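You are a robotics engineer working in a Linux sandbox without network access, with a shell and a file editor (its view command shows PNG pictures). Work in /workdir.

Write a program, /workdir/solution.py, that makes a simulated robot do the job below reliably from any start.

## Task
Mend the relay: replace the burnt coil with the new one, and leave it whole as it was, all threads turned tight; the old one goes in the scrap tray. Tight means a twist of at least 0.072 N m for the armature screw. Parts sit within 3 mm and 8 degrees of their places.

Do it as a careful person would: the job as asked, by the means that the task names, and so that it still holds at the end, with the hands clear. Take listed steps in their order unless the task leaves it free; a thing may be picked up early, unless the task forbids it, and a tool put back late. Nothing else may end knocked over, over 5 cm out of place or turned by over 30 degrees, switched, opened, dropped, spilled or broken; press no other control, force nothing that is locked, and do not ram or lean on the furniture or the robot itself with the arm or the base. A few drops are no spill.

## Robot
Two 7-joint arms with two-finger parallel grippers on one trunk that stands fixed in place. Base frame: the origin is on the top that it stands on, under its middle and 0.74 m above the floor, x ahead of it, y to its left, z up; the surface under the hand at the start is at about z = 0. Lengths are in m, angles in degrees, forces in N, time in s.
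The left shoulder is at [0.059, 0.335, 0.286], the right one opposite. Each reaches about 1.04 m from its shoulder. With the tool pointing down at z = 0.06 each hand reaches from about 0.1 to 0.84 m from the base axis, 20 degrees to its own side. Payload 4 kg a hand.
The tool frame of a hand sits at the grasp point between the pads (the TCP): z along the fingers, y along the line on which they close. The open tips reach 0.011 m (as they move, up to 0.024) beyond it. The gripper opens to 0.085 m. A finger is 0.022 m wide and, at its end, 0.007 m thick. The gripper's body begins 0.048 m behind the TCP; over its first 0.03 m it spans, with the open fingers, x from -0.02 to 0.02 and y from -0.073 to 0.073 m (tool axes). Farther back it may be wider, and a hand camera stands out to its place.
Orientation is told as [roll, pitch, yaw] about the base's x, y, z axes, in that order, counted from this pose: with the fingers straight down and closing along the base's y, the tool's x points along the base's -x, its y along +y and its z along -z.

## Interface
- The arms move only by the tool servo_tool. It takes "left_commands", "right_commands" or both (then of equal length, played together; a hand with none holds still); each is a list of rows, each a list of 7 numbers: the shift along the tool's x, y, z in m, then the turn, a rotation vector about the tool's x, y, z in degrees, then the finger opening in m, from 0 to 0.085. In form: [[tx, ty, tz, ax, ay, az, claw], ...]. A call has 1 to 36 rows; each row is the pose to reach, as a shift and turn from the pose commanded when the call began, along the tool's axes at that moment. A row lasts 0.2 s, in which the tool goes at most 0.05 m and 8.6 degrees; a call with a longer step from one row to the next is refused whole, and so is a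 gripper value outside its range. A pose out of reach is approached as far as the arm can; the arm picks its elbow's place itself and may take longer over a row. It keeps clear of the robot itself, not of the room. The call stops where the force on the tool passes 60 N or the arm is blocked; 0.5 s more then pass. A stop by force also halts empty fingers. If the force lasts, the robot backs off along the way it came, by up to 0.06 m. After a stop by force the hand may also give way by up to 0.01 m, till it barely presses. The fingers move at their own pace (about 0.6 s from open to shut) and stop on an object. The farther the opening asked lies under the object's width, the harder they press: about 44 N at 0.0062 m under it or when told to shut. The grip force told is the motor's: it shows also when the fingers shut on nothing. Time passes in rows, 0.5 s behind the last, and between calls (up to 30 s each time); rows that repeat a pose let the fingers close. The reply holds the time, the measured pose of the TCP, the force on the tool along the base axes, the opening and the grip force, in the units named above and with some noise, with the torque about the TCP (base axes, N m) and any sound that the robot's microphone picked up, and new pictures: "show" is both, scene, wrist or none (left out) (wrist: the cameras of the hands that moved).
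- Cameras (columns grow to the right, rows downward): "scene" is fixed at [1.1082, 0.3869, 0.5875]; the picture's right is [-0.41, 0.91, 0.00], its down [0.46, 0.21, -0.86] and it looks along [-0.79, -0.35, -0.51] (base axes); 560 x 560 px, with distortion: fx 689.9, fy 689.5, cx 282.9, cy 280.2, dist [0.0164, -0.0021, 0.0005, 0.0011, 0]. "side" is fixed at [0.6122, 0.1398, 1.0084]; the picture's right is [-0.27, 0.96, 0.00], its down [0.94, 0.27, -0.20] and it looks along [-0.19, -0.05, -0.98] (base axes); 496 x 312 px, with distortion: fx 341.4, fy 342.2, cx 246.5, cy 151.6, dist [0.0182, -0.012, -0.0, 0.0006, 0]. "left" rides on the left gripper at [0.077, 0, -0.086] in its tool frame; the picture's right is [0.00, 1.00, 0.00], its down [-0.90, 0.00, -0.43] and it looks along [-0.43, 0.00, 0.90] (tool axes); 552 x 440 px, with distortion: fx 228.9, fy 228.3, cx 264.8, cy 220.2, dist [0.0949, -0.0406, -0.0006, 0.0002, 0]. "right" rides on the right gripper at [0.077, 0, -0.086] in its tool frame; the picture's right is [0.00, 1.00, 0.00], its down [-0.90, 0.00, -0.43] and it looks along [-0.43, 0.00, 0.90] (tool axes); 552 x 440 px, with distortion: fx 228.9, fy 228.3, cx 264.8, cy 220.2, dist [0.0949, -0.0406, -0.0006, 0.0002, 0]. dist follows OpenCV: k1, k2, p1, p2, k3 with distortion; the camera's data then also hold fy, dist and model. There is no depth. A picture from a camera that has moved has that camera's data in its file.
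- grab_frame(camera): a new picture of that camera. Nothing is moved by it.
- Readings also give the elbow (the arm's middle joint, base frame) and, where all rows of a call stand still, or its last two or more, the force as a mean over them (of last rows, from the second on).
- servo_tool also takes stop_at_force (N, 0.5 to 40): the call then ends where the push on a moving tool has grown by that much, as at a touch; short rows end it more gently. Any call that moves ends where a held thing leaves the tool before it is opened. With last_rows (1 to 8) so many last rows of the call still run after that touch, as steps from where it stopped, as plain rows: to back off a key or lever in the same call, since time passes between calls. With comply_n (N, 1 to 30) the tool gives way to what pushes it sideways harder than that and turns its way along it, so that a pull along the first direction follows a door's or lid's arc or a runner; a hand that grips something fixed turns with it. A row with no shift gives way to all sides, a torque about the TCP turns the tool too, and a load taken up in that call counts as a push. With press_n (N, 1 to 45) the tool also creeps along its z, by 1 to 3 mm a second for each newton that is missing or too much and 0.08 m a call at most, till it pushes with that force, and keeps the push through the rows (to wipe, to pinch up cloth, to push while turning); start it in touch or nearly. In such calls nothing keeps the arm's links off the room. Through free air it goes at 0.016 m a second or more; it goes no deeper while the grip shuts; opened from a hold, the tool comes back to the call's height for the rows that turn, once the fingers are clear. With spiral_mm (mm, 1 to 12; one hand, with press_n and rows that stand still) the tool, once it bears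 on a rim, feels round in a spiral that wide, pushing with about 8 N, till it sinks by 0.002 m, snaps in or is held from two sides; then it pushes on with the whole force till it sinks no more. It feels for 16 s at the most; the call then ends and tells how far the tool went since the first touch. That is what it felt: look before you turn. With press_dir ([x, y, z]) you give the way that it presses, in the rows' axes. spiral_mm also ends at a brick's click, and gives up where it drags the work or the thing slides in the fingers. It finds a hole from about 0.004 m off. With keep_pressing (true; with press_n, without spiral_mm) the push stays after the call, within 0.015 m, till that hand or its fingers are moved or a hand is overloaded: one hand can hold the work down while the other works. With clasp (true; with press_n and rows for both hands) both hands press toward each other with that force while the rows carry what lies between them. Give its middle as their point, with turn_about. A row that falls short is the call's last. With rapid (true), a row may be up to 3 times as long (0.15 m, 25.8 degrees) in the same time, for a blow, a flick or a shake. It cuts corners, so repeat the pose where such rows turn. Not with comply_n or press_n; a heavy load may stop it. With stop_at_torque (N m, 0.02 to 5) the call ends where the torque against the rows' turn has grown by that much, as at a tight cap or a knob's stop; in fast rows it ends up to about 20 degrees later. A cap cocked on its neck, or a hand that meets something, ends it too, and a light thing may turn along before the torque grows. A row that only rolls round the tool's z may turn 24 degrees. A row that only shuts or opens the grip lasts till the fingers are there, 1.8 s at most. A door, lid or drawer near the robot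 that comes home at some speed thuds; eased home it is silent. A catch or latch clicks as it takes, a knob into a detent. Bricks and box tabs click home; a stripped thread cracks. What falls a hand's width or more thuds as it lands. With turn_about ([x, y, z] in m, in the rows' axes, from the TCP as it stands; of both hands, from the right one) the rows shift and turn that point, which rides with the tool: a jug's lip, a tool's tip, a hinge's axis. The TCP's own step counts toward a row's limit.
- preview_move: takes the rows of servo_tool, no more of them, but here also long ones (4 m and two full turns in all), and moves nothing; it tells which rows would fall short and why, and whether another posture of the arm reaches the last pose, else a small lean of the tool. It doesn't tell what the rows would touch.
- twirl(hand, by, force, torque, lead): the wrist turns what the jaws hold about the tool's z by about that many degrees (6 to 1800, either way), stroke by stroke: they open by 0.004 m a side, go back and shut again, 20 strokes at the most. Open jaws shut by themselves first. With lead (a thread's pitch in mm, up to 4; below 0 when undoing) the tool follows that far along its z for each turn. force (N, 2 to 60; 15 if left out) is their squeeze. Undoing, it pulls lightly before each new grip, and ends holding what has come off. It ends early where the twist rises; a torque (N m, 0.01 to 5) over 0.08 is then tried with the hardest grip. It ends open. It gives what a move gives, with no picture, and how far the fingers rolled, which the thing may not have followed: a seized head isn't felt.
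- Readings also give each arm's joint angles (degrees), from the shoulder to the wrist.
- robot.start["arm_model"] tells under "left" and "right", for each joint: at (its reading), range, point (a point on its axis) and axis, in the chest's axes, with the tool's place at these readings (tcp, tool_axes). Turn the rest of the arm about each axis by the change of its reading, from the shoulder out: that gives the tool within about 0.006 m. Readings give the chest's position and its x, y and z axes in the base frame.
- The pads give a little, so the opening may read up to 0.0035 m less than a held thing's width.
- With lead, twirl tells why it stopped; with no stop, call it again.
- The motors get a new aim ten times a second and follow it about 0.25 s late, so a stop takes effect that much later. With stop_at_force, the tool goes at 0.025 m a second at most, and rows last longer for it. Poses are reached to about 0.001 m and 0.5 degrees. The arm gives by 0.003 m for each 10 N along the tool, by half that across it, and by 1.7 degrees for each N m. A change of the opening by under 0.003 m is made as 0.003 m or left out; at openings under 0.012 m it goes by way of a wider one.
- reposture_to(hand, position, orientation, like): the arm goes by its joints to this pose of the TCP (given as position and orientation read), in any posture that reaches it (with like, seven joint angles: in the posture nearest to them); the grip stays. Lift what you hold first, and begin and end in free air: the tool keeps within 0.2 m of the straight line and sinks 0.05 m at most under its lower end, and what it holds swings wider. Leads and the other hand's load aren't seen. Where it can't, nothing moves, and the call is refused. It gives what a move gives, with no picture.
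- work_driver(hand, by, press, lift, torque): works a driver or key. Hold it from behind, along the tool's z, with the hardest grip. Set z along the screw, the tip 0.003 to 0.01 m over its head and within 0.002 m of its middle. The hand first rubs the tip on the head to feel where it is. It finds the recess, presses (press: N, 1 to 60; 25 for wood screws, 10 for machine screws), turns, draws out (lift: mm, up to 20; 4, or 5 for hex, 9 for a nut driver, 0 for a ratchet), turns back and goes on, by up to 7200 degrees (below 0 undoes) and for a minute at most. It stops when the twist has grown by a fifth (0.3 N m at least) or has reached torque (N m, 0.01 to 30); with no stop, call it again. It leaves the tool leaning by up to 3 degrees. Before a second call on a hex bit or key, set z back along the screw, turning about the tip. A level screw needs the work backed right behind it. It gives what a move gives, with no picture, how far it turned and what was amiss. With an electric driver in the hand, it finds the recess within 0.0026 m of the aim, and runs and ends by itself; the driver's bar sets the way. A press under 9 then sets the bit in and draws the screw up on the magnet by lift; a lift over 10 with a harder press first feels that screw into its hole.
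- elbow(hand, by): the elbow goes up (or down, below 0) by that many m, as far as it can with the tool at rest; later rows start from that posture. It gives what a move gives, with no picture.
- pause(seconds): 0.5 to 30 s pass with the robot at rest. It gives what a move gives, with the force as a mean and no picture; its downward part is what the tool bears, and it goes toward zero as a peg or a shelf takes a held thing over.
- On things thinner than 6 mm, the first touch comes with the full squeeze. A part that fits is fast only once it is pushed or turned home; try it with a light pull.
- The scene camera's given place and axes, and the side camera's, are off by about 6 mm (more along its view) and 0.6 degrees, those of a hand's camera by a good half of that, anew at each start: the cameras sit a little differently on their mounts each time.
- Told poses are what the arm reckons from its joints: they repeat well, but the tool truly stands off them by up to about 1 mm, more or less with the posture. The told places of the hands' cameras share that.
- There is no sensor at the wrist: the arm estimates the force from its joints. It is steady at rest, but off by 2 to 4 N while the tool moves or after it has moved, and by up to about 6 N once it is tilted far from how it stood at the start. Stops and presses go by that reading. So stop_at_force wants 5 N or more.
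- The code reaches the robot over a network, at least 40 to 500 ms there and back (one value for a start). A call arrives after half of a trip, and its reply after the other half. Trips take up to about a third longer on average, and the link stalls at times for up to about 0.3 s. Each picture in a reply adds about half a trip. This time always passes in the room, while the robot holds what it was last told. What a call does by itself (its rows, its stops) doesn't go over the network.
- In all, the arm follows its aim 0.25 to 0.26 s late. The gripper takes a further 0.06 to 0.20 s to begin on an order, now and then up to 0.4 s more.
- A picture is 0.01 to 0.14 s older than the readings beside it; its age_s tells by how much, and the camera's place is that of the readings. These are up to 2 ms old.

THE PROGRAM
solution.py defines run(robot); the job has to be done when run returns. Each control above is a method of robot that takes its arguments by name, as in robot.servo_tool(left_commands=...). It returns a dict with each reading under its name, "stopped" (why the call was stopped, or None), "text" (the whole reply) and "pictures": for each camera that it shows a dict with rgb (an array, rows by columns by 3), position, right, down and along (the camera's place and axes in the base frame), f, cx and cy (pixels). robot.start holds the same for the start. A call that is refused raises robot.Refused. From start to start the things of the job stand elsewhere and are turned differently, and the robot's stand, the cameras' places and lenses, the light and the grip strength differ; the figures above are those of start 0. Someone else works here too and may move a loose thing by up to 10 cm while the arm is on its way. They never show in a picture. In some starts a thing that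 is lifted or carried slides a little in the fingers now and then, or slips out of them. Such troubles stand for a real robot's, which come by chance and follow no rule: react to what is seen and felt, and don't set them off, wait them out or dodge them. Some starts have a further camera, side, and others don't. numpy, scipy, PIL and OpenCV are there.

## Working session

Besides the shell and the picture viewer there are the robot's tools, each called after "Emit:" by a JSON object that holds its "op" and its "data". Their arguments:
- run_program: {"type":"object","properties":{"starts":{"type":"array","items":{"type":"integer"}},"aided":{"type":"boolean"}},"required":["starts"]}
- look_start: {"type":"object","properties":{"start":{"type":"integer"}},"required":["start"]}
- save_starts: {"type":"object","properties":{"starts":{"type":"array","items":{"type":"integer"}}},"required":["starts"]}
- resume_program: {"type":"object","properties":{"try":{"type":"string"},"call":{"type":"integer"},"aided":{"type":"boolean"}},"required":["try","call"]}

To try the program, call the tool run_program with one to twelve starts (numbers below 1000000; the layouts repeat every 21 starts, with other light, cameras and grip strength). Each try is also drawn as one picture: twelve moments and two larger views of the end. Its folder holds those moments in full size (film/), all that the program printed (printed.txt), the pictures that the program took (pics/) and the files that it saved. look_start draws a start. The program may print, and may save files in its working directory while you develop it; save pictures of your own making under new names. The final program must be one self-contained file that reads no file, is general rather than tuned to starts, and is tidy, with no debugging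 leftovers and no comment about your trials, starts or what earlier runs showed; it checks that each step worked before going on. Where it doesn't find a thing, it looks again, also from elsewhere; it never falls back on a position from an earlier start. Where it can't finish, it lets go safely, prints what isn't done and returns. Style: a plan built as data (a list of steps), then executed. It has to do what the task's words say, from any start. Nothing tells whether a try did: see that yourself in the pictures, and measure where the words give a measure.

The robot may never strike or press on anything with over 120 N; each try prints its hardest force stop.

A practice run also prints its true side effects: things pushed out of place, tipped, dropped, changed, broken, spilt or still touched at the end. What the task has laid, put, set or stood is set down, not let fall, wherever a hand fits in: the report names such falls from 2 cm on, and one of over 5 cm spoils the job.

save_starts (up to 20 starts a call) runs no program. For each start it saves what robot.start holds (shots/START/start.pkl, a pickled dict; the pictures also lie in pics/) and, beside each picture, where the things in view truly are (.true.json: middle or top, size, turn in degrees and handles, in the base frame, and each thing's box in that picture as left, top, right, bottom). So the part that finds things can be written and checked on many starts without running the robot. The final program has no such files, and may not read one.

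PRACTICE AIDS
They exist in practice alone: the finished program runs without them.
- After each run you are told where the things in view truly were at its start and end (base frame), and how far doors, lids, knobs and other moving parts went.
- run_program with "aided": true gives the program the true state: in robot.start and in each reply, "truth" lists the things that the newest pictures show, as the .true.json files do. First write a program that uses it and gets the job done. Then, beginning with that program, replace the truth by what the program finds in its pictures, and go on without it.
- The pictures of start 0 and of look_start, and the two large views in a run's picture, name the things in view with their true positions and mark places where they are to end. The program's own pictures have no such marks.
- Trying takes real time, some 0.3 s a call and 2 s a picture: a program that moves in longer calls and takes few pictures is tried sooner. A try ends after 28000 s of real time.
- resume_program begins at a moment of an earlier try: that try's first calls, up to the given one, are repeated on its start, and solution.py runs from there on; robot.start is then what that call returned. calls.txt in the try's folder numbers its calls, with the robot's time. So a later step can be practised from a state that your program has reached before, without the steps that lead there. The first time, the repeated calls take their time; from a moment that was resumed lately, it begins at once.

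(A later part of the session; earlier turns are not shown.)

```bash
cd /workdir && cat dev/m_shape.py dev/m_view.py
```

```text
# ---------------------------------------------------------------- shapes (given in mm, kept in m)

class Box:
    def __init__(self, x, y, z, colour=None):
        self.low, self.high = np.array([x, y, z], float).T / 1000
        self.colour = colour

    def edges(self, eye, gap):
        """Points on the edges that face the eye, and the edges' directions."""
        points, ways = [], []
        for a, b, c in ((0, 1, 2), (1, 2, 0), (2, 0, 1)):
            count = int((self.high[a] - self.low[a]) / gap + 0.3)
            for i, u in ((-1, self.low[b]), (1, self.high[b])):
                for j, w in ((-1, self.low[c]), (1, self.high[c])):
                    if i * (eye[b] - u) > 0 or j * (eye[c] - w) > 0:
                        p = np.zeros((count, 3))
                        p[:, a], p[:, b], p[:, c] = spread(self.low[a], self.high[a], count), u, w
                        points.append(p)
                        ways.append(np.tile(np.eye(3)[a], (count, 1)))
        return np.vstack(points or [np.zeros((0, 3))]), np.vstack(ways or [np.zeros((0, 3))])

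    def skin(self, gap):
        ticks = [np.r_[a, spread(a, b, max(1, int((b - a) / gap))), b] for a, b in zip(self.low, self.high)]
        grid = np.stack(np.meshgrid(*ticks), -1).reshape(-1, 3)
        return grid[((grid == self.low) | (grid == self.high)).sum(1) == 1]

    def hides(self, points, eye):
        way = eye - points + 1e-12
        a, b = (self.low + 2e-5 - points) / way, (self.high - 2e-5 - points) / way
        return np.maximum(np.minimum(a, b).max(1), 0) < np.minimum(np.maximum(a, b).min(1), 1)


class Round:
    """A cylinder or cone along z; rims tells which of its two ends show as a line."""

    def __init__(self, radius, z, colour=None, at=(0, 0), rims=(True, True)):
        self.radius, self.z, self.at = np.ones(2) * radius / 1000, vec(*z) / 1000, vec(*at) / 1000
        self.colour, self.rims = colour, rims
        self.low = vec(*(self.at - self.radius.max()), self.z[0])
        self.high = vec(*(self.at + self.radius.max()), self.z[1])

    def ring(self, radius, z, gap):
        angle = np.linspace(0, 2 * np.pi, max(6, int(2 * np.pi * radius / gap)), endpoint=False)
        out = np.c_[np.cos(angle), np.sin(angle), 0 * angle]
        return vec(*self.at, z) + radius * out, np.cross((0, 0, 1), out)

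    def edges(self, eye, gap):
        parts = [self.ring(r, z, gap) for r, z, shown in zip(self.radius, self.z, self.rims) if shown]
        side = eye[:2] - self.at
        slope = (self.radius[1] - self.radius[0]) / (self.z[1] - self.z[0])
        graze = (self.radius[0] + slope * (eye[2] - self.z[0])) / max(norm(side), 1e-9)
        for sign in (-1, 1) if abs(graze) < 0.9 else ():
            angle = math.atan2(side[1], side[0]) + sign * math.acos(graze)
            a, b = np.c_[self.at + np.outer(self.radius, (math.cos(angle), math.sin(angle))), self.z]
            u = spread(0, 1, int(norm(b - a) / gap + 0.3))
            parts.append((a + np.outer(u, b - a), np.tile((b - a) / norm(b - a), (len(u), 1))))
        return tuple(np.vstack([np.zeros((0, 3))] + [part[i] for part in parts]) for i in (0, 1))

    def skin(self, gap):
        u = spread(0, 1, max(1, int((self.z[1] - self.z[0]) / gap)))
        rings = list(zip(np.interp(u, (0, 1), self.radius), np.interp(u, (0, 1), self.z)))
        rings += [(0.65 * r, z) for r, z in zip(self.radius, self.z)]
        return np.vstack([self.ring(r, z, gap)[0] for r, z in rings])

    def hides(self, points, eye):
        way, q = eye - points + 1e-12, points[:, :2] - self.at
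        slope = (self.radius[1] - self.radius[0]) / (self.z[1] - self.z[0])
        r, dr = self.radius[0] - 2e-5 + slope * (points[:, 2] - self.z[0]), slope * way[:, 2]
        u, v = ((z - points[:, 2]) / way[:, 2] for z in self.z + (2e-5, -2e-5))
        first, last = np.maximum(np.minimum(u, v), 0), np.minimum(np.maximum(u, v), 1)
        a = (way[:, :2] ** 2).sum(1) - dr * dr
        b = (q * way[:, :2]).sum(1) - r * dr
        c = (q * q).sum(1) - r * r
        nearest = np.clip(-b / np.where(abs(a) < 1e-12, 1e-12, a), first, last)
        return (first < last) & np.any([a * t * t + 2 * b * t + c < 0 for t in (first, nearest, last)], 0)


def spread(low, high, count):
    return low + (high - low) * (np.arange(count) + 1) / (count + 1)


def hidden(solids, points, eye):
    return np.any([np.zeros(len(points), bool)] + [s.hides(points, eye) for s in solids if s.colour != 'clear'], 0)


def fingers(width):
    """What of the gripper may be in its camera's way."""
    half, tip = 500 * width, 22 - 14 * (width / 0.085) ** 2
    solids = [Box((-40, 30), (-45, 45), (-80, -50))]
    for s in (-1, 1):
        solids.append(Box((-12, 12), sorted((s * (half - 0.3), s * (half + 10))), (tip - 40, tip + 1)))
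        solids.append(Box((-21, 21), sorted((s * (half + 1), s * 75)), (-70, tip - 33)))
    return solids


def hand_points(width):
    """Points all over the gripper, its camera and the wrist."""
    boxes = fingers(width)[1:] + [Box((-35, 35), (-42, 42), (-130, -75)), Box((58, 96), (-22, 22), (-108, -70))]
    corners = [corner for box in boxes for corner in itertools.product(*zip(box.low, box.high))]
    return np.vstack([corners, Round(48, (-300, -130)).skin(0.03), *(box.skin(0.015) for box in boxes)])


def grid(span, step, axes=np.eye(3)[:2]):
    ticks = np.arange(-round(span / step), round(span / step) + 1) * step
    return np.stack(np.meshgrid(*[ticks] * len(axes)), -1).reshape(-1, len(axes)) @ axes


class Part:
    """A thing's shape, and what is known of its pose in the base frame.

    solids show in pictures and unseen ones only take up room. mark is the colour, middle and size
    of the patch that gives it away, period the turn after which it looks the same, faint the
    strength of its edges, sure the likeness that counts as seeing it, and rests its poses on a
    level top, the proper one first. Its state is lost, loose (found as it happens to lie), parked
    (upright on the bare table), held or fitted (in the relay).
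    """

    def __init__(self, name, solids, unseen=(), mark=None, period=360, faint=1.0, sure=0.42, rests=(STILL,)):
        self.name, self.solids, self.unseen = name, solids, unseen
        self.period, self.faint, self.sure, self.rests = period, faint, sure, rests
        self.colour, self.mark, self.patch = (mark[0], vec(*mark[1]) / 1000, mark[2] / 1000) if mark else (None,) * 3
        bulk = [*solids, *unseen]
        self.low, self.high = np.min([s.low for s in bulk], 0), np.max([s.high for s in bulk], 0)
        self.middle = (self.low + self.high) / 2
        self.points = np.vstack([s.skin(0.009) for s in bulk])
        self.paint = {}
        for s in solids:
            if s.colour:
                skin = s.skin(0.12 * norm(s.high - s.low))
                self.paint[s.colour] = np.vstack([self.paint.get(s.colour, skin[:0]), skin])
        self.pose = None
        self.state = 'lost'

    @property
    def centre(self):
        return apply(self.pose, self.middle)

    def lose(self):
        self.state = 'lost'


class Relief:
    """The heights of some parts on the table, grown sideways by a margin."""

    def __init__(self, parts, top, margin):
        heights = np.full((400, 400), top, np.float32)
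        for part in parts:
            points = apply(part.pose, part.points)
            np.maximum.at(heights, self.cells(points), points[:, 2])
        self.heights = cv2.dilate(heights, cv2.getStructuringElement(cv2.MORPH_ELLIPSE, [2 * round(margin / 0.004) + 1] * 2))

    @staticmethod
    def cells(points):
        return tuple(np.clip((points[:, :2] + (0.3, 0.7)) / 0.004, 0, 399).astype(int).T)

    def sunk(self, points):
        """How deep the deepest of these points lies under the relief."""
        return (self.heights[self.cells(points)] - points[:, 2]).max()


# ---------------------------------------------------------------- pictures

class View:
    """A picture of a hand's camera."""

    def __init__(self, picture, hand):
        self.hand, self.tool, self.fingers = hand, hand.pose, fingers(hand.width)
        self.rgb = picture['rgb'].astype(np.float32)
        self.soft = np.sqrt(self.rgb + 4)
        self.size = vec(*self.rgb.shape[1::-1])
        self.focal = vec(picture['f'], picture.get('fy', picture['f']))
        self.middle = vec(picture['cx'], picture['cy'])
        self.distortion = vec(*picture.get('dist', [0] * 5))

    @property
    def pose(self):
        return self.tool @ self.hand.mount

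    def pixels(self, points):
        """Where points given in the camera's axes show."""
        depth = np.maximum(points[..., 2], 1e-3)
        x, y = points[..., 0] / depth, points[..., 1] / depth
        r = np.minimum(x * x + y * y, 2.5)
        k1, k2, p1, p2, k3 = self.distortion
        gain = 1 + r * (k1 + r * (k2 + r * k3))
        return np.stack([x * gain + 2 * p1 * x * y + p2 * (r + 2 * x * x),
                         y * gain + p1 * (r + 2 * y * y) + 2 * p2 * x * y], -1) * self.focal + self.middle

    def project(self, points):
        return self.pixels(apply(inv(self.pose), points))

    def rays(self, pixels):
        matrix = np.array([[self.focal[0], 0, self.middle[0]], [0, self.focal[1], self.middle[1]], [0, 0, 1]])
        q = cv2.undistortPoints(np.array(pixels, float).reshape(-1, 1, 2), matrix, self.distortion)[:, 0]
        return np.c_[q, np.ones(len(q))]

    def on_level(self, pixels, height):
        """Where the rays of these pixels meet a level plane."""
        rays = self.rays(pixels) @ self.pose[:3, :3].T
        return self.pose[:3, 3] + rays * (height - self.pose[2, 3]) / np.minimum(rays[:, 2:], -1e-3)

    def sees(self, points):
        """Which of these points are in the picture and not behind the fingers."""
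        uv = self.project(points)
        inside = ((uv > 5) & (uv < self.size - 5)).all(1)
        return inside & ~hidden(self.fingers, apply(inv(self.tool), points), self.hand.mount[:3, 3])

    def visible(self, solids, pose, points, others):
        shown = self.sees(apply(pose, points))
        for blockers, place in [(solids, pose), *others]:
            to_local = inv(place)
            shown &= ~hidden(blockers, apply(to_local @ pose, points), apply(to_local, self.pose[:3, 3]))
        return shown

    def outline(self, solids, pose, spacing, others=()):
        """Visible edge points of a shape, so many pixels apart, and the edges' normals in the picture."""
        eye = apply(inv(pose), self.pose[:3, 3])
        parts = [s.edges(eye, spacing * max(norm(eye), 0.1) / self.focal[0]) for s in solids]
        points, ways = (np.vstack([part[i] for part in parts]) for i in (0, 1))
        along = self.project(apply(pose, points + 1e-3 * ways)) - self.project(apply(pose, points))
        length = np.linalg.norm(along, axis=1)
        keep = length > 0.3e-3 * self.focal[0] / max(norm(eye), 0.2)
        if others is not None:
            keep &= self.visible(solids, pose, points, others)
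        return points[keep], along[keep, ::-1] * (1, -1) / length[keep, None]

    def nearest_edges(self, pixels, normals, reach):
        """Offset along each normal to the likeliest edge, and that edge's strength."""
        steps = np.arange(-reach - 1.5, reach + 1.51, 0.5)
        across = normals[:, None, None] * steps[:, None, None]
        along = (normals[:, ::-1] * (1, -1))[:, None, None] * vec(-1.5, 0, 1.5)[:, None]
        profile = sample(self.soft, pixels[:, None, None] + across + along, cv2.INTER_CUBIC).mean(2)
        slope = np.linalg.norm(profile[:, 3:] - profile[:, :-3], axis=2)
        steps = (steps[3:] + steps[:-3]) / 2
        peaks = slope[:, 1:-1] * ((slope[:, 1:-1] >= slope[:, :-2]) & (slope[:, 1:-1] > slope[:, 2:]))
        best = np.argmax(np.sqrt(peaks) * np.exp(-0.25 * (steps[1:-1] / (0.6 * reach)) ** 2), 1)
        rows = np.arange(len(best))
        a, b, c = (slope[rows, best + i] for i in range(3))
        return steps[best + 1] + np.clip(0.25 * (a - c) / np.minimum(a - 2 * b + c, -1e-6), -0.5, 0.5), peaks[rows, best]

    def open(self):
        """1 where the picture shows the room, 0 on the fingers and along the border."""
        columns, rows = (np.arange(2, n, 4) for n in self.size)
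        pixels = np.stack(np.meshgrid(columns, rows), -1).reshape(-1, 2)
        free = self.sees(apply(self.pose, self.rays(pixels))).reshape(len(rows), -1)
        return cv2.resize(free.astype(np.float32), self.rgb.shape[1::-1])

    def tints(self):
        """For each colour, how well each pixel has it, from 0 to 1."""
        r, g, b = cv2.split(cv2.GaussianBlur(self.rgb, None, 0.7) + 2)
        warm, golden, light = (r - g) / (r + g), (g - b) / (g + b), r + g + b
        light /= np.median(light[self.open > 0.5])
        grey = ramp(warm, -0.1, -0.05) * ramp(warm, 0.16, 0.1) * ramp(golden, 0.3, 0.2)
        maps = {'red': ramp(warm, 0.13, 0.21) * ramp(golden, 0.3, 0.2),
                'yellow': ramp(golden, 0.17, 0.3) * ramp(warm, -0.05, 0.02) * ramp(warm, 0.26, 0.19),
                'brown': ramp(warm, 0.06, 0.11) * ramp(warm, 0.32, 0.26) * ramp(light, 1.3, 0.9),
                'dark': np.maximum(grey * ramp(light, 1.3, 0.9), ramp(light, 0.5, 0.35)),
                'pale': grey * ramp(light, 1.0, 1.3),
                'white': grey * ramp(light, 1.4, 1.6)}
        return {colour: tint * self.open for colour, tint in maps.items()}

    def slopes(self):
        """For each of eight directions, how strong an edge runs across it near each pixel."""
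        soft = cv2.GaussianBlur(self.soft, None, 0.8)
        dx, dy = (cv2.Sobel(soft, -1, i, 1 - i, scale=0.2) for i in (1, 0))
        maps = [np.linalg.norm(dx * math.cos(a) + dy * math.sin(a), axis=2) for a in np.arange(8) * np.pi / 8]
        maps = [np.maximum(maps[i] - 1.5 * maps[i - 4], 0) * self.open for i in range(8)]
        return np.array([cv2.GaussianBlur(cv2.dilate(m, np.ones((3, 3))), None, 0.7) for m in maps])

    def clutter(self, points):
        """The share of these points that shows something other than bare table."""
        cells = self.cells(points, np.zeros((1, 3)))
        return np.maximum(ramp(self.slopes.max(0)[cells], 0.5, 1.0), self.tints['white'][cells]).mean()

    def blobs(self, colour):
        """Middle and area of each patch of a colour."""
        _, _, stats, middles = cv2.connectedComponentsWithStats((self.tints[colour] > 0.5).astype(np.uint8))
        return [(m, area) for m, area in zip(middles[1:], stats[1:, cv2.CC_STAT_AREA]) if area > 12]

    def cells(self, points, shifts):
        uv = np.clip(self.project(points + shifts[:, None]), 0, self.size - 1).round().astype(int)
        return uv[..., 1], uv[..., 0]

    def likeness(self, part, pose, shifts=np.zeros((1, 3)), others=()):
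        """How much the picture looks like the part at this pose, from 0 to 1, for each of the shifts."""
        others = [(part.unseen, pose), *others]
        points, normals = self.outline(part.solids, pose, 5, others)
        direction = np.round(np.arctan2(normals[:, 1], normals[:, 0]) * 8 / np.pi).astype(int) % 8
        strength = self.slopes[(direction, *self.cells(apply(pose, points), shifts))]
        scores = [np.tanh(strength / part.faint).sum(1) / (len(points) + 8)]
        for colour, skin in part.paint.items():
            skin = skin[self.visible(part.solids, pose, skin, others)]
            if len(skin) > 3:
                scores.append(self.tints[colour][self.cells(apply(pose, skin), shifts)].mean(1))
        return scores[0] * (0.2 + 0.8 * np.mean(scores[1:], 0) if scores[1:] else 1)


def ramp(x, zero, one):
    return np.clip((x - zero) / (one - zero), 0, 1)


def sample(image, pixels, method=cv2.INTER_LINEAR):
    rows = pixels.astype(np.float32).reshape(len(pixels), -1, 2)
    found = cv2.remap(image, rows, None, method, borderMode=cv2.BORDER_REPLICATE)
    return found.reshape(*pixels.shape[:-1], -1)


def nudge(x):
    return frame(x[:3], rot(*x[3:6]))


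def fit_edges(sightings, freedom, reaches=(4, 3, 2, 1.5, 1.5), faint=1.0):
    """Parameters, a priori zero within freedom, that put shapes' edges on those in the pictures.

    A sighting is (view, solids, place, others): place(x) gives the shape's pose for the
    parameters x, and others are the (solids, pose) that may stand in front of it.
    """
    freedom = vec(*freedom)
    x, free = 0 * freedom, np.flatnonzero(freedom)
    for reach in reaches:
        rows = [np.zeros((0, len(free) + 2))]
        for view, solids, place, others in sightings:
            points, normals = view.outline(solids, place(x), 4, others)
            if len(points):
                pixels = view.project(apply(place(x), points))
                moved = [view.project(apply(place(x + 1e-3 * freedom * (np.arange(len(x)) == i)), points))
                         for i in free]
                slopes = ((np.array(moved) - pixels) * normals).sum(2) * 1e3
                rows.append(np.column_stack([*view.nearest_edges(pixels, normals, reach), *slopes]))
        rows = np.vstack(rows)
        offset, strength, J = rows[:, 0], rows[:, 1], rows[:, 2:]
        step = np.zeros(len(free))
        for _ in range(6):
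            weight = np.minimum(strength / faint, 1) / (1 + ((offset - J @ step) / (0.3 * reach)) ** 2) ** 2
            step = np.linalg.solve(J.T @ (weight[:, None] * J) + np.eye(len(free)),
                                   J.T @ (weight * offset) - x[free] / freedom[free])
        x[free] += step * freedom[free]
    return x
```

```bash
cd /workdir && cat dev/m_parts.py dev/m_find.py
```

```text
# ---------------------------------------------------------------- the parts (mm)

NO_RIMS = (False, False)
PADS = [box for s in (-1, 1) for box in (Box((9.8, 9.8), sorted((s * 44.65, s * 50)), (-28.4, 8.5)),
                                         Box((-9.6, -9.6), (s * 42, s * 42), (-28.4, 8.5)),
                                         Box((-9.6, 9.8), (s * 42, s * 42), (8.5, 8.5)))]
BASE = [Box((-80, 80), (-55.1, 55.1), (6.8, 6.8), 'pale'), Box((-47, 47), (-31.2, 31.2), (6.8, 25.7), 'dark'),
        Box((-40.3, 40.3), (-24.5, 24.5), (25.7, 30.7))]
TOP = [Box((-33.9, 37), (-11.1, 11.1), (80, 80)), Box((-4.6, 20.4), (-11, 11), (80, 90), 'red')]
INSIDE = [Round(17, (32, 74), at=(6, 0)), Box((-35, -15), (-13, 13), (30, 77)), Box((30, 37), (-10, 10), (30, 76))]
BLADE = [Round((3, 1.2), (-6, 0), 'dark', rims=(False, True)), Round(3, (-15.4, -6), 'dark', rims=NO_RIMS),
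         Round(2.8, (-101, -15.4), rims=(False, True))]
HANDLE = [Round((13.3, 11), (-106, -101.5), 'red', rims=(False, True)),
          Round((12.7, 13.3), (-127, -106), 'red', rims=(True, False)),
          Round((16.5, 12.7), (-160, -127), 'dark', rims=NO_RIMS),
          Round(16.5, (-187.7, -160), 'dark', rims=(True, False)),
          Round((13, 16.5), (-202, -187.7), 'red', rims=(True, False))]
ARMATURE = [Box((-41, 29), (-11.1, 11.1), (2.9, 2.9), 'pale'), Box((-12.6, 12), (-11.2, 11.2), (2.9, 12.6), 'red'),
            Box((12, 28.9), (4.75, 9.25), (3, 3)), Box((12, 28.9), (-9.25, -4.75), (3, 3))]
STRIP = [Box((-41, 29), (-11, 11), (0, 2))]
LID = [Box((-43.7, 43.7), (-27.5, 27.5), (70.5, 70.5))]
WALLS = [Box((-43.7, 43.7), (-27.5, 27.5), (0, 70.5), 'clear')]
TABS = [Box((-14, 14), (-14, 14), (0, 7))]
TRAY = [box for s in (-1, 1) for box in (Box((-65.5, 65.5), sorted((s * 46, s * 50.8)), (0, 29.2), 'red'),
                                         Box(sorted((s * 60.7, s * 65.5)), (-50.8, 50.8), (0, 29.2), 'red'))]


SEATS = {'cover': shift(z=0.025), 'armature': shift(0.008, 0, 0.077),
         'burnt coil': shift(0.006, 0, 0.032), 'new coil': shift(0.006, 0, 0.032)}


def coil_shape(colour):
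    return [Box((-17.8, 17.8), (-17.8, 17.8), (7.8, 12.3), 'dark'), Round(16.2, (14, 40.2), colour),
            Round(17.8, (40.2, 41.8), 'dark'), Round(4.6, (41.79, 41.81), rims=(False, True))]


def make_parts():
    driver_rests = (shift(z=0.0115) @ turn(y=93.3) @ shift(z=0.102),)
    coil_rests = (STILL, shift(z=0.0178) @ turn(y=90), shift(z=0.0418) @ turn(y=180))
    armature_rests = (STILL, shift(z=0.0112) @ turn(x=90), shift(z=0.0112) @ turn(x=-90))
    parts = [Part('relay', BASE + TOP, INSIDE, ('red', (8, 0, 88), 28)),
             Part('cover', LID, WALLS, period=180, faint=0.3, sure=0.62),
             Part('armature', ARMATURE, STRIP, ('red', (0, 0, 9), 24), sure=0.55, rests=armature_rests),
             Part('burnt coil', coil_shape('brown'), TABS, ('brown', (0, 0, 26), 26), 90, rests=coil_rests),
             Part('new coil', coil_shape('yellow'), TABS, ('yellow', (0, 0, 26), 26), 90, rests=coil_rests),
             Part('driver', BLADE + HANDLE, (), ('red', (0, 0, -114), 26), rests=driver_rests),
             Part('tray', TRAY, (), ('red', (0, 0, 15), 115), 180)]
    return {part.name: part for part in parts}


# ---------------------------------------------------------------- finding things

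def best_of(fits):
    return max(fits, key=lambda fit: fit[0], default=(0, None))


def about(part, pose, change, axes=np.eye(3)):
    """The pose after a change that is given in these axes, about the part's middle."""
    pivot = frame(apply(pose, part.middle), axes)
    return pivot @ change @ inv(pivot) @ pose


def lean_of(pose):
    """The rotation vector that brings the pose's most upright axis to plumb."""
    axis = pose[:3, abs(pose[2, :3]).argmax()]
    return np.degrees(np.cross(axis * np.sign(axis[2]), (0, 0, 1)))


def pixel_size(view, point):
    return max(apply(inv(view.pose), point)[2], 0.05) / view.focal[0]


def ranked(part, view, poses, span, others=(), axes=np.eye(3)[:2]):
    """Each pose, shifted by up to span to where it looks most like the part, with that likeness; best first."""
    found = []
    for pose in poses:
        shifts = grid(span, 2.5 * pixel_size(view, apply(pose, part.middle)), axes)
        scores = view.likeness(part, pose, shifts, others)
        found.append((scores.max(), frame(shifts[scores.argmax()]) @ pose))
    return sorted(found, key=lambda item: -item[0])


def refine(part, view, pose, freedom, others=(), axes=np.eye(3)):
    """The pose fitted to the edges, free by so much along and about the axes, and its likeness."""
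    def place(x):
        return about(part, pose, nudge(x), axes)

    pose = place(fit_edges([(view, part.solids, place, [(part.unseen, pose), *others])], freedom, faint=part.faint))
    return view.likeness(part, pose, others=others)[0], pose


def turn_step(part, view, point):
    return min(15.0, math.degrees(5 * pixel_size(view, point) / norm(part.high - part.low) * 2))


def guesses(part, rest, view, top, near, radius):
    """Poses in this rest, turned every way, that put the part's mark on a patch of its colour (if it has one)."""
    mark = apply(rest, part.mark if part.colour else part.middle)
    if part.colour:
        found = [(view.on_level([pixel], top + mark[2])[0], area) for pixel, area in view.blobs(part.colour)]
        points = [p for p, area in found if 0.3 < math.sqrt(area) * pixel_size(view, p) / part.patch < 1.7]
    else:
        points = vec(*near[:2], top + mark[2]) + grid(min(radius, 0.15), 0.03)
        points = points[view.sees(points)]
    period = part.period if abs(rest[2, 2]) > 0.99 else 360
    return [flat(*point, yaw) @ frame(-mark) @ rest for point in points if norm(point[:2] - near[:2]) < radius
            for yaw in np.arange(0, period, turn_step(part, view, point))]


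def calibrate(hand, relay, views):
    """Find how the hand's camera sits on its mount from views of the relay; gives the relay's pose too."""
    pose, rows = relay.pose.copy(), []
    seen = np.concatenate([ranked(relay, view, [pose], 0.024)[0][1][:2, 3] for view in views])
    for R in (view.pose[:3, :3] for view in views):
        rows.append(np.c_[np.eye(2), np.outer(R[:2, 2], R[2, :2] / R[2, 2]) - R[:2, :2]])
    pose[0, 3], pose[1, 3], right, lower = np.linalg.lstsq(np.vstack(rows), seen, rcond=None)[0]
    hand.mount = hand.mount @ shift(right, lower)

    def through(view, x):
        return view.pose @ inv(nudge(x[6:])) @ inv(view.pose)

    for reaches, pads in (((7, 6, 5, 4, 3), []), ((4, 3, 2, 2), []), ((3, 3, 2, 1.5, 1.5), views[::2])):
        sightings = [(v, relay.solids, lambda x, v=v: through(v, x) @ pose @ nudge(x), [(relay.unseen, pose)])
                     for v in views]
        sightings += [(v, PADS, lambda x, v=v: through(v, x) @ v.tool, None) for v in pads]
        x = fit_edges(sightings, [0.005, 0.005, 0.0015, 0, 0, 2] + [0.004] * 3 + [0.5] * 3, reaches)
        pose, hand.mount = pose @ nudge(x), hand.mount @ nudge(x[6:])
    return min(view.likeness(relay, pose)[0] for view in views), pose


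def in_fingers(part, view, held):
    """The part's pose in the tool's frame, changed only if it has clearly slid or pivoted between the pads."""
    axes = view.tool[:3, :3]
    step = turn_step(part, view, view.tool[:3, 3])
    poses = [view.tool @ turn(y=a) @ held for a in np.arange(-round(35 / step), round(35 / step) + 1) * step]
    starts = [view.tool @ held] + [pose for _, pose in ranked(part, view, poses, 0.014, axes=axes.T[::2])[:3]]
    fits = [refine(part, view, pose, (0.003, 0.0005, 0.003, 0.5, 4, 0.5), axes=axes) for pose in starts]
    score, pose = best_of(fits)
    if score > max(view.likeness(part, starts[0])[0] + 0.13, part.sure):
        return inv(view.tool) @ pose
    return held


def pinched(part, held, round_side):
    """The part's pose in the tool's frame once the pads have centred and squared it."""
    normal = held[1, :3] * ((1, 1, 0) if round_side else abs(held[1, :3]) == abs(held[1, :3]).max())
    R = rot(*np.degrees(np.cross(held[:3, :3] @ normal / norm(normal), (0, 1, 0)))) @ held[:3, :3]
    return frame(apply(held, part.middle) * (1, 0, 1) - R @ part.middle, R)


def driver_in_hand(tip):
    """The pose in the tool's frame of a driver that is held from behind and has its tip here."""
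    return frame(tip, rot(*np.degrees([-tip[1], tip[0], 0]) / tip[2]) @ rot(0, 0, -90))


def locate_tip(sightings, tip):
    """Where the driver's tip is in a hand, from (view, that hand's pose) pairs, and how sure that is."""
    shaft, end = (BLADE[:2] + [Round(2.8, (back, -15.4), rims=(False, True))] for back in (-45, -20))
    shifts = grid(0.012, 0.001, np.eye(3))
    scores = np.mean([view.likeness(Part('shaft', shaft), tool @ driver_in_hand(tip), shifts @ tool[:3, :3].T)
                      for view, tool in sightings], 0)
    tip = tip + shifts[scores.argmax()]
    x = fit_edges([(view, end, lambda x, tool=tool: frame(x[3:]) @ tool @ driver_in_hand(tip + x[:3]), None)
                   for view, tool in sightings], [0.002] * 3 + [0.0007] * 3, (3, 2, 1.5, 1.5))
    return scores.max(), tip + x[:3]


def tab_contrast(view, side):
    """How clearly a row of three tabs shows under the edge of a coil's foot that faces along the side's x."""
    across, height = np.meshgrid(np.linspace(-0.0095, 0.0095, 39), np.linspace(0.001, 0.005, 9))
    points = np.stack([np.full_like(across, 0.015), across, height], -1)
    profile = sample(view.soft, view.project(apply(side, points))).mean(0)
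    u = across[0] / 0.0124
    terms = np.c_[np.cos(2 * np.pi * u), np.ones_like(u), u, u * u]
    return norm(np.linalg.lstsq(terms, profile, rcond=None)[0][0])


def section(view, point, span, axes=np.eye(3)[:2]):
    """The picture as it falls on a plane through a point (a level one, unless axes are given), in steps of 0.1 mm."""
    offsets = grid(span, 0.0001, axes)
    side = round(math.sqrt(len(offsets)))
    return sample(view.soft.mean(2), view.project(point + offsets).reshape(side, side, 2))[..., 0]


def best_match(view, near, span, model, mask, axes=np.eye(3)[:2]):
    """How well a model of a section shows within span of a point, and where."""
    picture = section(view, near, span + 0.0001 * (len(model) // 2), axes)
    scores = cv2.matchTemplate(picture, np.float32(model), cv2.TM_CCOEFF_NORMED, mask=np.float32(mask))
    scores = np.nan_to_num(scores, nan=0, posinf=0)
    return scores.max(), near + grid(span, 0.0001, axes)[scores.argmax()]


def head_from_above(view, near, model):
    """How well the screw's head, of which a section is given, shows on the level of a point near it, and where."""
    disc = np.linalg.norm(grid(0.0045, 0.0001), axis=1).reshape(model.shape) < 0.0045
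    return best_match(view, near, 0.006, model, disc)


def upright_axes(view, point):
    """The axes of the upright plane through a point that faces the camera."""
    across = np.cross((0, 0, 1), point - view.pose[:3, 3])
    return np.array([across / norm(across), (0, 0, 1)])


def head_from_side(view, near):
    """How well the dark flank of an upright screw's head shows near a point, and where the head's top is."""
    way = view.pose[:3, 3] - near
    slope = way[2] / norm(way[:2])
    u, v = np.meshgrid(*[np.linspace(-8, 8, 161)] * 2)
    drop = -v - slope * np.sqrt(np.maximum(3.8 ** 2 - u * u, 0))
    flank = np.float32((abs(u) < 3.8) & (drop > 0.7) & (drop < 4))
    blurred = cv2.GaussianBlur(flank, None, 8)
    mask = (blurred > 0.01) & (np.hypot(u, v / slope) > 2.8) & ((abs(u) > 2.6) | (drop < 3.5))
    return best_match(view, near, 0.005, -blurred, mask, upright_axes(view, near))
```

```bash
cd /workdir && cat dev/m_bench.py
```

```text
# ---------------------------------------------------------------- finding, taking and putting

LEVEL = (0.004, 0.004, 0, 0, 0, 5)
FREE = (0.004, 0.004, 0.004, 5, 5, 5)
LEANS = [turn(14 * math.cos(a), 14 * math.sin(a)) for a in np.arange(8) * np.pi / 4]
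AHEAD = vec(0.48, 0.1, 0)
STATIONS = [down((0.6, 0.17, 0.28), 10, -15), down((0.32, 0.17, 0.32)), down((0.36, 0.17, 0.33), 180)]
RIGHT_REST = down((0.42, -0.29, 0.42), 180)
DRIVER_GRIP = down((-0.019, 0, 0.026), 180)
HANDLE_WIDTH = 0.0285

# The TCP's height over an upright part's foot, the opening to come with and the width to expect.
GRIPS = {'cover': (0.05, WIDE, 0.055), 'armature': (0.0255, 0.045, 0.022),
         'burnt coil': (0.04, 0.055, 0.034), 'new coil': (0.026, 0.06, 0.036)}


class Bench:
    """What is known of the things on the table, and how the hands handle them."""

    def __init__(self, robot):
        self.link = Link(robot)
        self.left, self.right = Hand(self.link, 'left'), Hand(self.link, 'right')
        self.parts = make_parts()
        self.relay, self.cover, self.armature, self.burnt, self.coil, self.driver, self.tray = self.parts.values()
        self.overviews, self.failed_grips = [], []

    @property
    def top(self):
        return 0 if self.relay.pose is None else self.relay.pose[2, 3]

    def seat(self, part):
        return self.relay.pose @ SEATS[part.name]

    def seated(self, part):
        """Whether the part's pose is that of its place in the relay."""
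        if part.name not in SEATS:
            return False
        miss = inv(self.seat(part)) @ part.pose
        return norm(miss[:3, 3]) < 0.004 and miss[2, 2] > 0.99 and abs(wrap(heading(miss), part.period)) < 8

    def besides(self, part):
        return [p for p in self.parts.values() if p is not part and p.state != 'lost']

    def in_front(self, part, pose):
        """The shapes that may hide the part, leaving out the one that it is in."""
        def contains(other):
            point = apply(inv(other.pose) @ pose, part.middle)
            return (point > other.low).all() and (point < other.high).all()

        return [([*p.solids, *p.unseen], p.pose) for p in self.besides(part) if not contains(p)]

    def relief(self, part, margin):
        return Relief(self.besides(part), self.top, margin)

    # ------------------------------------------------------------ seeing

    def may_lean(self, part):
        return part.state in ('loose', 'lost') and part not in (self.relay, self.cover, self.tray)

    def fit(self, part, view, pose):
        """The likeness and pose of the part's edges in a view; it leans no other way unless it clearly does."""
        others = self.in_front(part, pose)
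        level = refine(part, view, pose, LEVEL, others)
        if not self.may_lean(part):
            return level
        tilted = refine(part, view, level[1], FREE, others)
        return tilted if tilted[0] > level[0] + 0.03 else level

    def match(self, part, view, pose):
        """The likeness and pose of the part in a view, close to this pose. A loose one may be raised or propped up."""
        others, centre = self.in_front(part, pose), apply(pose, part.middle)
        kinds, starts = [[pose]], [pose]
        if self.may_lean(part) and part is not self.driver:
            plumb, ray = about(part, pose, turn(*lean_of(pose))), centre - view.pose[:3, 3]
            foot = apply(plumb, part.points)[:, 2].min() - self.top
            low, between, high = (frame(ray * (height - foot) / ray[2]) @ plumb for height in (0, 0.004, 0.008))
            kinds += [[low], [high]] + [[about(part, between, lean) for lean in LEANS[i::2]] for i in (0, 1)]
        step = turn_step(part, view, centre)
        for kind in kinds:
            turned = [about(part, start, turn(z=step * i)) for start in kind for i in range(-2, 3)]
            starts.append(ranked(part, view, turned, 0.012, others)[0][1])
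        fits = [self.fit(part, view, start) for start in starts]
        return max(fits, key=lambda fit: fit[0] - 0.005 * min(norm(lean_of(fit[1])), 14))

    def search(self, part, view, near, radius, wrong=()):
        """The likeness and pose of what looks most like the part in a view, away from places known to be wrong."""
        relief, core, found = self.relief(part, 0.004), (part.points + part.middle) / 2, []

        def has_room(pose):
            in_relay = part.name in SEATS and norm((pose - self.seat(part))[:3, 3]) < 0.022
            return in_relay or relief.sunk(apply(pose, core)) < 0.01

        for rest in part.rests:
            poses, tried, fits = guesses(part, rest, view, self.top, near, radius), [*wrong] * 3, []
            if rest is STILL and part.colour and part.name in SEATS:
                poses.append(self.seat(part))
            for _, pose in ranked(part, view, poses, 0.015):
                centre = apply(pose, part.middle)
                if has_room(pose) and sum(norm(centre - other) < 0.03 for other in tried) < 3:
                    tried.append(centre)
                    fits.append(self.fit(part, view, pose))
                if len(fits) == 6:
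                    break
            score, pose = best_of(fits)
            if score > 0.5 * part.sure:
                score, pose = self.match(part, view, pose)
            found.append((score * (1 if rest is part.rests[0] else 0.85), pose))
        return best_of(found)

    def accept(self, part, score, pose):
        if score > part.sure:
            part.pose = pose
            part.state = 'fitted' if self.seated(part) else 'loose'
        return score > part.sure

    def vantages(self, point, distance, rolls):
        """Poses from which the left camera sees a point, the hand keeping to the open part of the table."""
        target = vec(max(point[0], 0.3), max(point[1], AHEAD[1]), point[2])
        poses = [self.left.aimed(target, distance, self.left.leaning(target, roll=roll)) for roll in rolls]
        return [pose for pose in poses if self.left.reaches(pose)]

    def find(self, part):
        """Look for a lost part, first around where it was, then all over the table; two views have to agree."""
        if part.state != 'lost':
            return
        left, wrong, plan = self.left, [], []
        self.make_room(left)
        left.opening = WIDE
        near = AHEAD if part.pose is None else vec(*part.centre[:2], self.top)
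        if part.pose is not None:
            plan = [(pose, near, 0.25) for pose in self.vantages(near, 0.33, (0, -70, 70))]
        if part is not self.cover or norm(near - self.relay.pose[:3, 3]) > 0.05:
            aside = [shift(0.04, 0.07) @ station @ turn(z=-40) for station in STATIONS]
            plan += [(pose, near if part is self.cover else AHEAD, 0.6) for pose in STATIONS[::-1] + aside]
        for station, around, radius in plan:
            left.go(station)
            score, pose = self.search(part, left.look(), around, radius, wrong)
            if score > 0.85 * part.sure:
                for vantage in self.vantages(apply(pose, part.middle), 0.24, (35, -35)):
                    left.go(vantage)
                    if self.accept(part, *self.match(part, left.look(), pose)):
                        return
                wrong.append(apply(pose, part.middle))
        if part is not self.cover or norm(near - self.relay.pose[:3, 3]) > 0.05:
            raise Stuck(f'the {part.name} is nowhere to be seen')
        part.pose, part.state = self.seat(part), 'fitted'

    def follow(self, part, view):
        """Bring the part's pose up to date from a view; gives how far it is from where it was thought to be."""
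        before = part.centre
        score, pose = self.match(part, view, part.pose)
        if score < part.sure:
            state, part.state = part.state, 'loose'
            wider, elsewhere = self.search(part, view, before, 0.16)
            if wider > max(part.sure, score + 0.1):
                pose = elsewhere
            elif score > 0.7 * part.sure:
                part.state = state
            else:
                part.lose()
                raise Retry(f'the {part.name} is not where it was')
        part.pose = pose
        return norm(part.centre - before)

    def measure(self, hand):
        """Look at the relay from all round, to learn its pose as this arm reckons it and how the camera sits."""
        self.make_room(hand)
        hand.opening = WIDE
        target, views = apply(self.relay.pose, (0, 0, 0.04)), []
        for roll, lean, distance in ((150, 10, 0.27), (60, 5, 0.2), (-30, 15, 0.2), (-120, 5, 0.2), (-120, 20, 0.28)):
            goal = hand.aimed(target, distance, hand.leaning(target, lean, roll))
            if not views:
                hand.go(goal)
            views.append(hand.look(goal))
        mount = hand.mount
        score, pose = calibrate(hand, self.relay, views)
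        if score < self.relay.sure:
            hand.mount = mount
            raise Retry(f'the {hand.side} camera does not show the relay clearly')
        if hand is self.left:
            self.relay.pose = pose
            for part in self.parts.values():
                if part.state == 'fitted':
                    part.pose = self.seat(part)
        else:
            hand.offset = hand.offset + (pose - self.relay.pose)[:3, 3]
        return views

    # ------------------------------------------------------------ handling

    def make_room(self, hand):
        """Take the other hand out of this one's way."""
        if hand is self.left:
            other, goal = self.right, RIGHT_REST
        else:
            other, goal = self.left, down((0.48, self.relay.pose[1, 3] + 0.33, 0.3), 180)
        if norm((other.pose - goal)[:3, 3]) > 0.02:
            other.rise(0.2)
            if other is self.right:
                if other.pose[0, 3] > 0.3:
                    other.rise(0.34)
                else:
                    other.travel(down((0.34, -0.12, 0.38), 180))
            other.travel(goal)

    def best(self, hand, goals, width, part):
        """Which of these tool poses, given in order of preference, the arm takes with the least trouble."""
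        relief, points = self.relief(part, 0.006), hand_points(width)

        def trouble(i):
            tries = sum(norm((goals[i] - grip)[:3, 3]) < 0.012 and norm(rotvec(inv(grip) @ goals[i])) < 15
                        for grip in self.failed_grips)
            sunk = max(math.ceil(relief.sunk(apply(goals[i], points)) / 0.004), 0)
            return not hand.reaches(goals[i]), sunk + 3 * tries, hand.cramped(goals[i])

        return min(range(len(goals)), key=trouble)

    def grips(self, hand, part):
        """Ways to take the part as it lies: tool poses, the opening to come with and the width to expect."""
        pose = part.pose
        if part is self.driver:
            grip = pose @ inv(part.rests[0]) @ DRIVER_GRIP
            return [grip @ shift(-back) @ turn(z=roll) @ turn(y=lean) for lean in (0, 25, -25)
                    for back in (0, 0.03, 0.055) for roll in (0, 180)], 0.05, HANDLE_WIDTH
        height, opening, width = GRIPS[part.name]
        if pose[2, 2] < 0.8:
            ups = [pose[:3, 2]] if pose[2, 2] > -0.6 else [pose[:3, 1], -pose[:3, 1]]
            point = part.centre if part is self.armature else apply(pose, (0, 0, 0.032))
            goals = [down(point, math.degrees(math.atan2(-up[1], -up[0])), -30) for up in ups]
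            floor = max(self.top, apply(pose, part.points)[:, 2].min()) + 0.002
            width = 0.07 if part is self.armature else 0.034
            lowest = apply(goals[0], hand_points(width))[:, 2].min()
            return [goal @ shift(z=min(lowest - floor, 0) / 0.87) for goal in goals], min(width + 0.026, WIDE), width
        if part.state == 'loose' and part in (self.coil, self.burnt):
            point = apply(pose, (0, 0, 0.033))
            return [frame(point, rot(0, 0, swing) @ hand.leaning(point)) @ shift(z=-0.006)
                    for swing in (0, 25, -25, 55, -55, 90, -90, 180)], 0.06, 0.034
        yaws = (0, 180) if part is self.armature or pose[0, 0] < 0 else (180, 0)
        return [pose @ down((0, 0, height), yaw) for yaw in yaws], opening, width

    def pick(self, hand, part):
        """Close the hand on the part, following it with the camera on the way in."""
        self.find(part)
        self.make_room(hand)
        goals, opening, width = self.grips(hand, part)
        state, fixed = part.state, part.state == 'fitted' and part is not self.armature
        proper = state == 'fitted' or state == 'parked' and part is self.driver
        choice = 0 if proper else self.best(hand, goals, opening, part)

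        def goal():
            return self.grips(hand, part)[0][choice]

        def look(*goals, **options):
            view = hand.look(*goals, **options)
            if self.follow(part, view) > 0.02 or part.state != state:
                raise Retry(f'the {part.name} has been moved')

        hand.opening = WIDE
        hand.go(goal() @ shift(z=-0.14))
        if not fixed:
            look()
        hand.opening = opening
        self.failed_grips.append(goal())
        if not fixed:
            look(goal() @ shift(z=-0.05), **({} if proper else {'stop_at_force': 15}))
        hand.move(goal() @ shift(z=-0.05), rest=1)
        if not hand.advance(goal() @ shift(z=-0.001)):
            if not fixed:
                part.lose()
            raise Retry(f'the fingers met something on their way to the {part.name}')
        hand.settle(goal())
        if not fixed:
            look()
            if norm((goal() - hand.pose)[:3, 3]) > 0.006:
                raise Retry(f'the {part.name} has shifted')
        if part is self.armature:
            hand.close_in(goal(), width)
        if not hand.close(width):
            part.lose()
            raise Retry(f'the grip on the {part.name} is not right')
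        self.failed_grips = []
        round_side = part is self.driver or state == 'loose' and part in (self.coil, self.burnt)
        hand.take(part, pinched(part, inv(hand.pose) @ part.pose, round_side))

    def review_hold(self, hand):
        if hand.part is not self.cover:
            hand.held = in_fingers(hand.part, hand.look(), hand.held)

    def carry(self, hand, *goals):
        """Take what the hand holds to above the last goal, as low as the other things allow."""
        relief = self.relief(hand.part, 0.016)
        points = np.vstack([apply(hand.held, hand.part.points), hand_points(hand.width)])
        poses = [hand.pose] + hand.path(goals, 0.02, 7)
        heights = []
        for pose in poses:
            body = apply(pose, points)
            heights.append(pose[2, 3] + max(relief.sunk(body) + 0.016, self.top + 0.026 - body[:, 2].min()))
        heights[0], heights[-1] = max(heights[0], poses[0][2, 3]), max(heights[-1], poses[-1][2, 3] + 0.02)
        hill = np.minimum(np.maximum.accumulate(heights), np.maximum.accumulate(heights[::-1])[::-1])
        hand.move(*(at_height(pose, hill[max(i - 1, 0):i + 2].max()) for i, pose in enumerate(poses)), rest=1)

    def hover(self, hand, place):
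        """Carry the held part over a place; gives the hand's pose that puts it there."""
        self.carry(hand, place @ inv(hand.held))
        held = hand.held
        self.review_hold(hand)
        if hand.held is not held:
            self.carry(hand, place @ inv(hand.held))
        return place @ inv(hand.held)

    def bring(self, hand, place):
        """Carry the held part over a place and lower it till it touches; gives how much too high it stands."""
        return hand.lower(self.hover(hand, place))

    def release(self, hand, state, pose):
        """Let go, back off and give a view of the part."""
        part = hand.part
        hand.let_go()
        part.state, part.pose = state, pose
        hand.back_off(0.05)
        hand.opening = WIDE
        return hand.look(hand.pose @ shift(z=-0.04))

    def spot(self, hand, origin, tried):
        """A pose for the held part, laid as at origin, on bare table beside the relay and away from those tried."""
        part, (x, y) = hand.part, self.relay.pose[:2, 3]
        wish = {self.coil: (0.48, y + 0.19), self.cover: (0.62, y + 0.2), self.armature: (x + 0.02, y + 0.1),
                self.burnt: (x - 0.06, y + 0.11), self.driver: (0.36, y + 0.13)}[part]
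        wish = vec(*wish, self.top)
        reliefs = [(self.relief(part, margin), weight) for margin, weight in ((0.007, 3), (0.02, 0.3), (0.035, 0.1))]
        reach = norm((part.high - part.low)[:2] if part is self.cover else part.high - part.low) / 2 + 0.005
        disc = np.array([p for p in grid(reach, 0.006) if norm(p) < reach])
        gripper = hand_points(min(hand.width + 0.026, WIDE))

        def cost(spot):
            points = spot + disc
            seen = [view.clutter(points) for view in self.overviews if view.sees(points).all()]
            crowded = sum(weight for relief, weight in reliefs if relief.sunk(points) > 0.003)
            return (norm(spot - wish) + 3 * min(seen, default=0.05) + crowded
                    + sum(norm(spot - apply(place, part.middle)) < 0.06 for place in tried))

        options = []
        for spot in wish + grid(0.24, 0.02):
            if 0.085 < spot[1] - y < 0.225 and 0.35 < spot[0] < 0.72:
                crowded = cost(spot)
                for yaw in (0, 90, 180, 270):
                    place = flat(*spot, yaw + 45 * (part is self.coil)) @ origin
                    goal = place @ inv(hand.held)
                    blocked = reliefs[0][0].sunk(apply(goal, gripper)) > 0.002 or hand.cramped(goal)
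                    options.append((crowded + 2 * blocked + norm(rotvec(goal @ inv(hand.pose))) / 1000, place))
        for _, place in sorted(options, key=lambda option: option[0]):
            if hand.reaches(place @ inv(hand.held)):
                return place
        raise Stuck(f'there is no place to put the {part.name}')

    def set_down(self, hand):
        """Put the held part on a bare spot, as nearly upright as the grip allows."""
        part, tried, high = hand.part, [], 0
        self.review_hold(hand)
        for rest in (part.rests[0], turn(x=90), turn(x=-90), turn(y=90), turn(y=-90), turn(x=180)):
            tool = rest @ inv(hand.held)
            if tool[2, 2] < -0.35 and tool[2, 0] > -0.7:
                break
        lowest = min(apply(rest, part.points)[:, 2].min(), apply(tool, hand_points(hand.width))[:, 2].min() + 0.001)
        origin = frame(-vec(*apply(rest, part.middle)[:2], lowest)) @ rest
        for _ in range(3):
            tried.append(self.spot(hand, origin, tried))
            before, high = high, self.bring(hand, tried[-1])
            if high < 0.004 or abs(high - before) < 0.002:
                break
        place = shift(z=self.top - apply(tried[-1], part.points)[:, 2].min()) @ tried[-1]
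        self.follow(part, self.release(hand, 'parked' if rest is STILL else 'loose', place))
```

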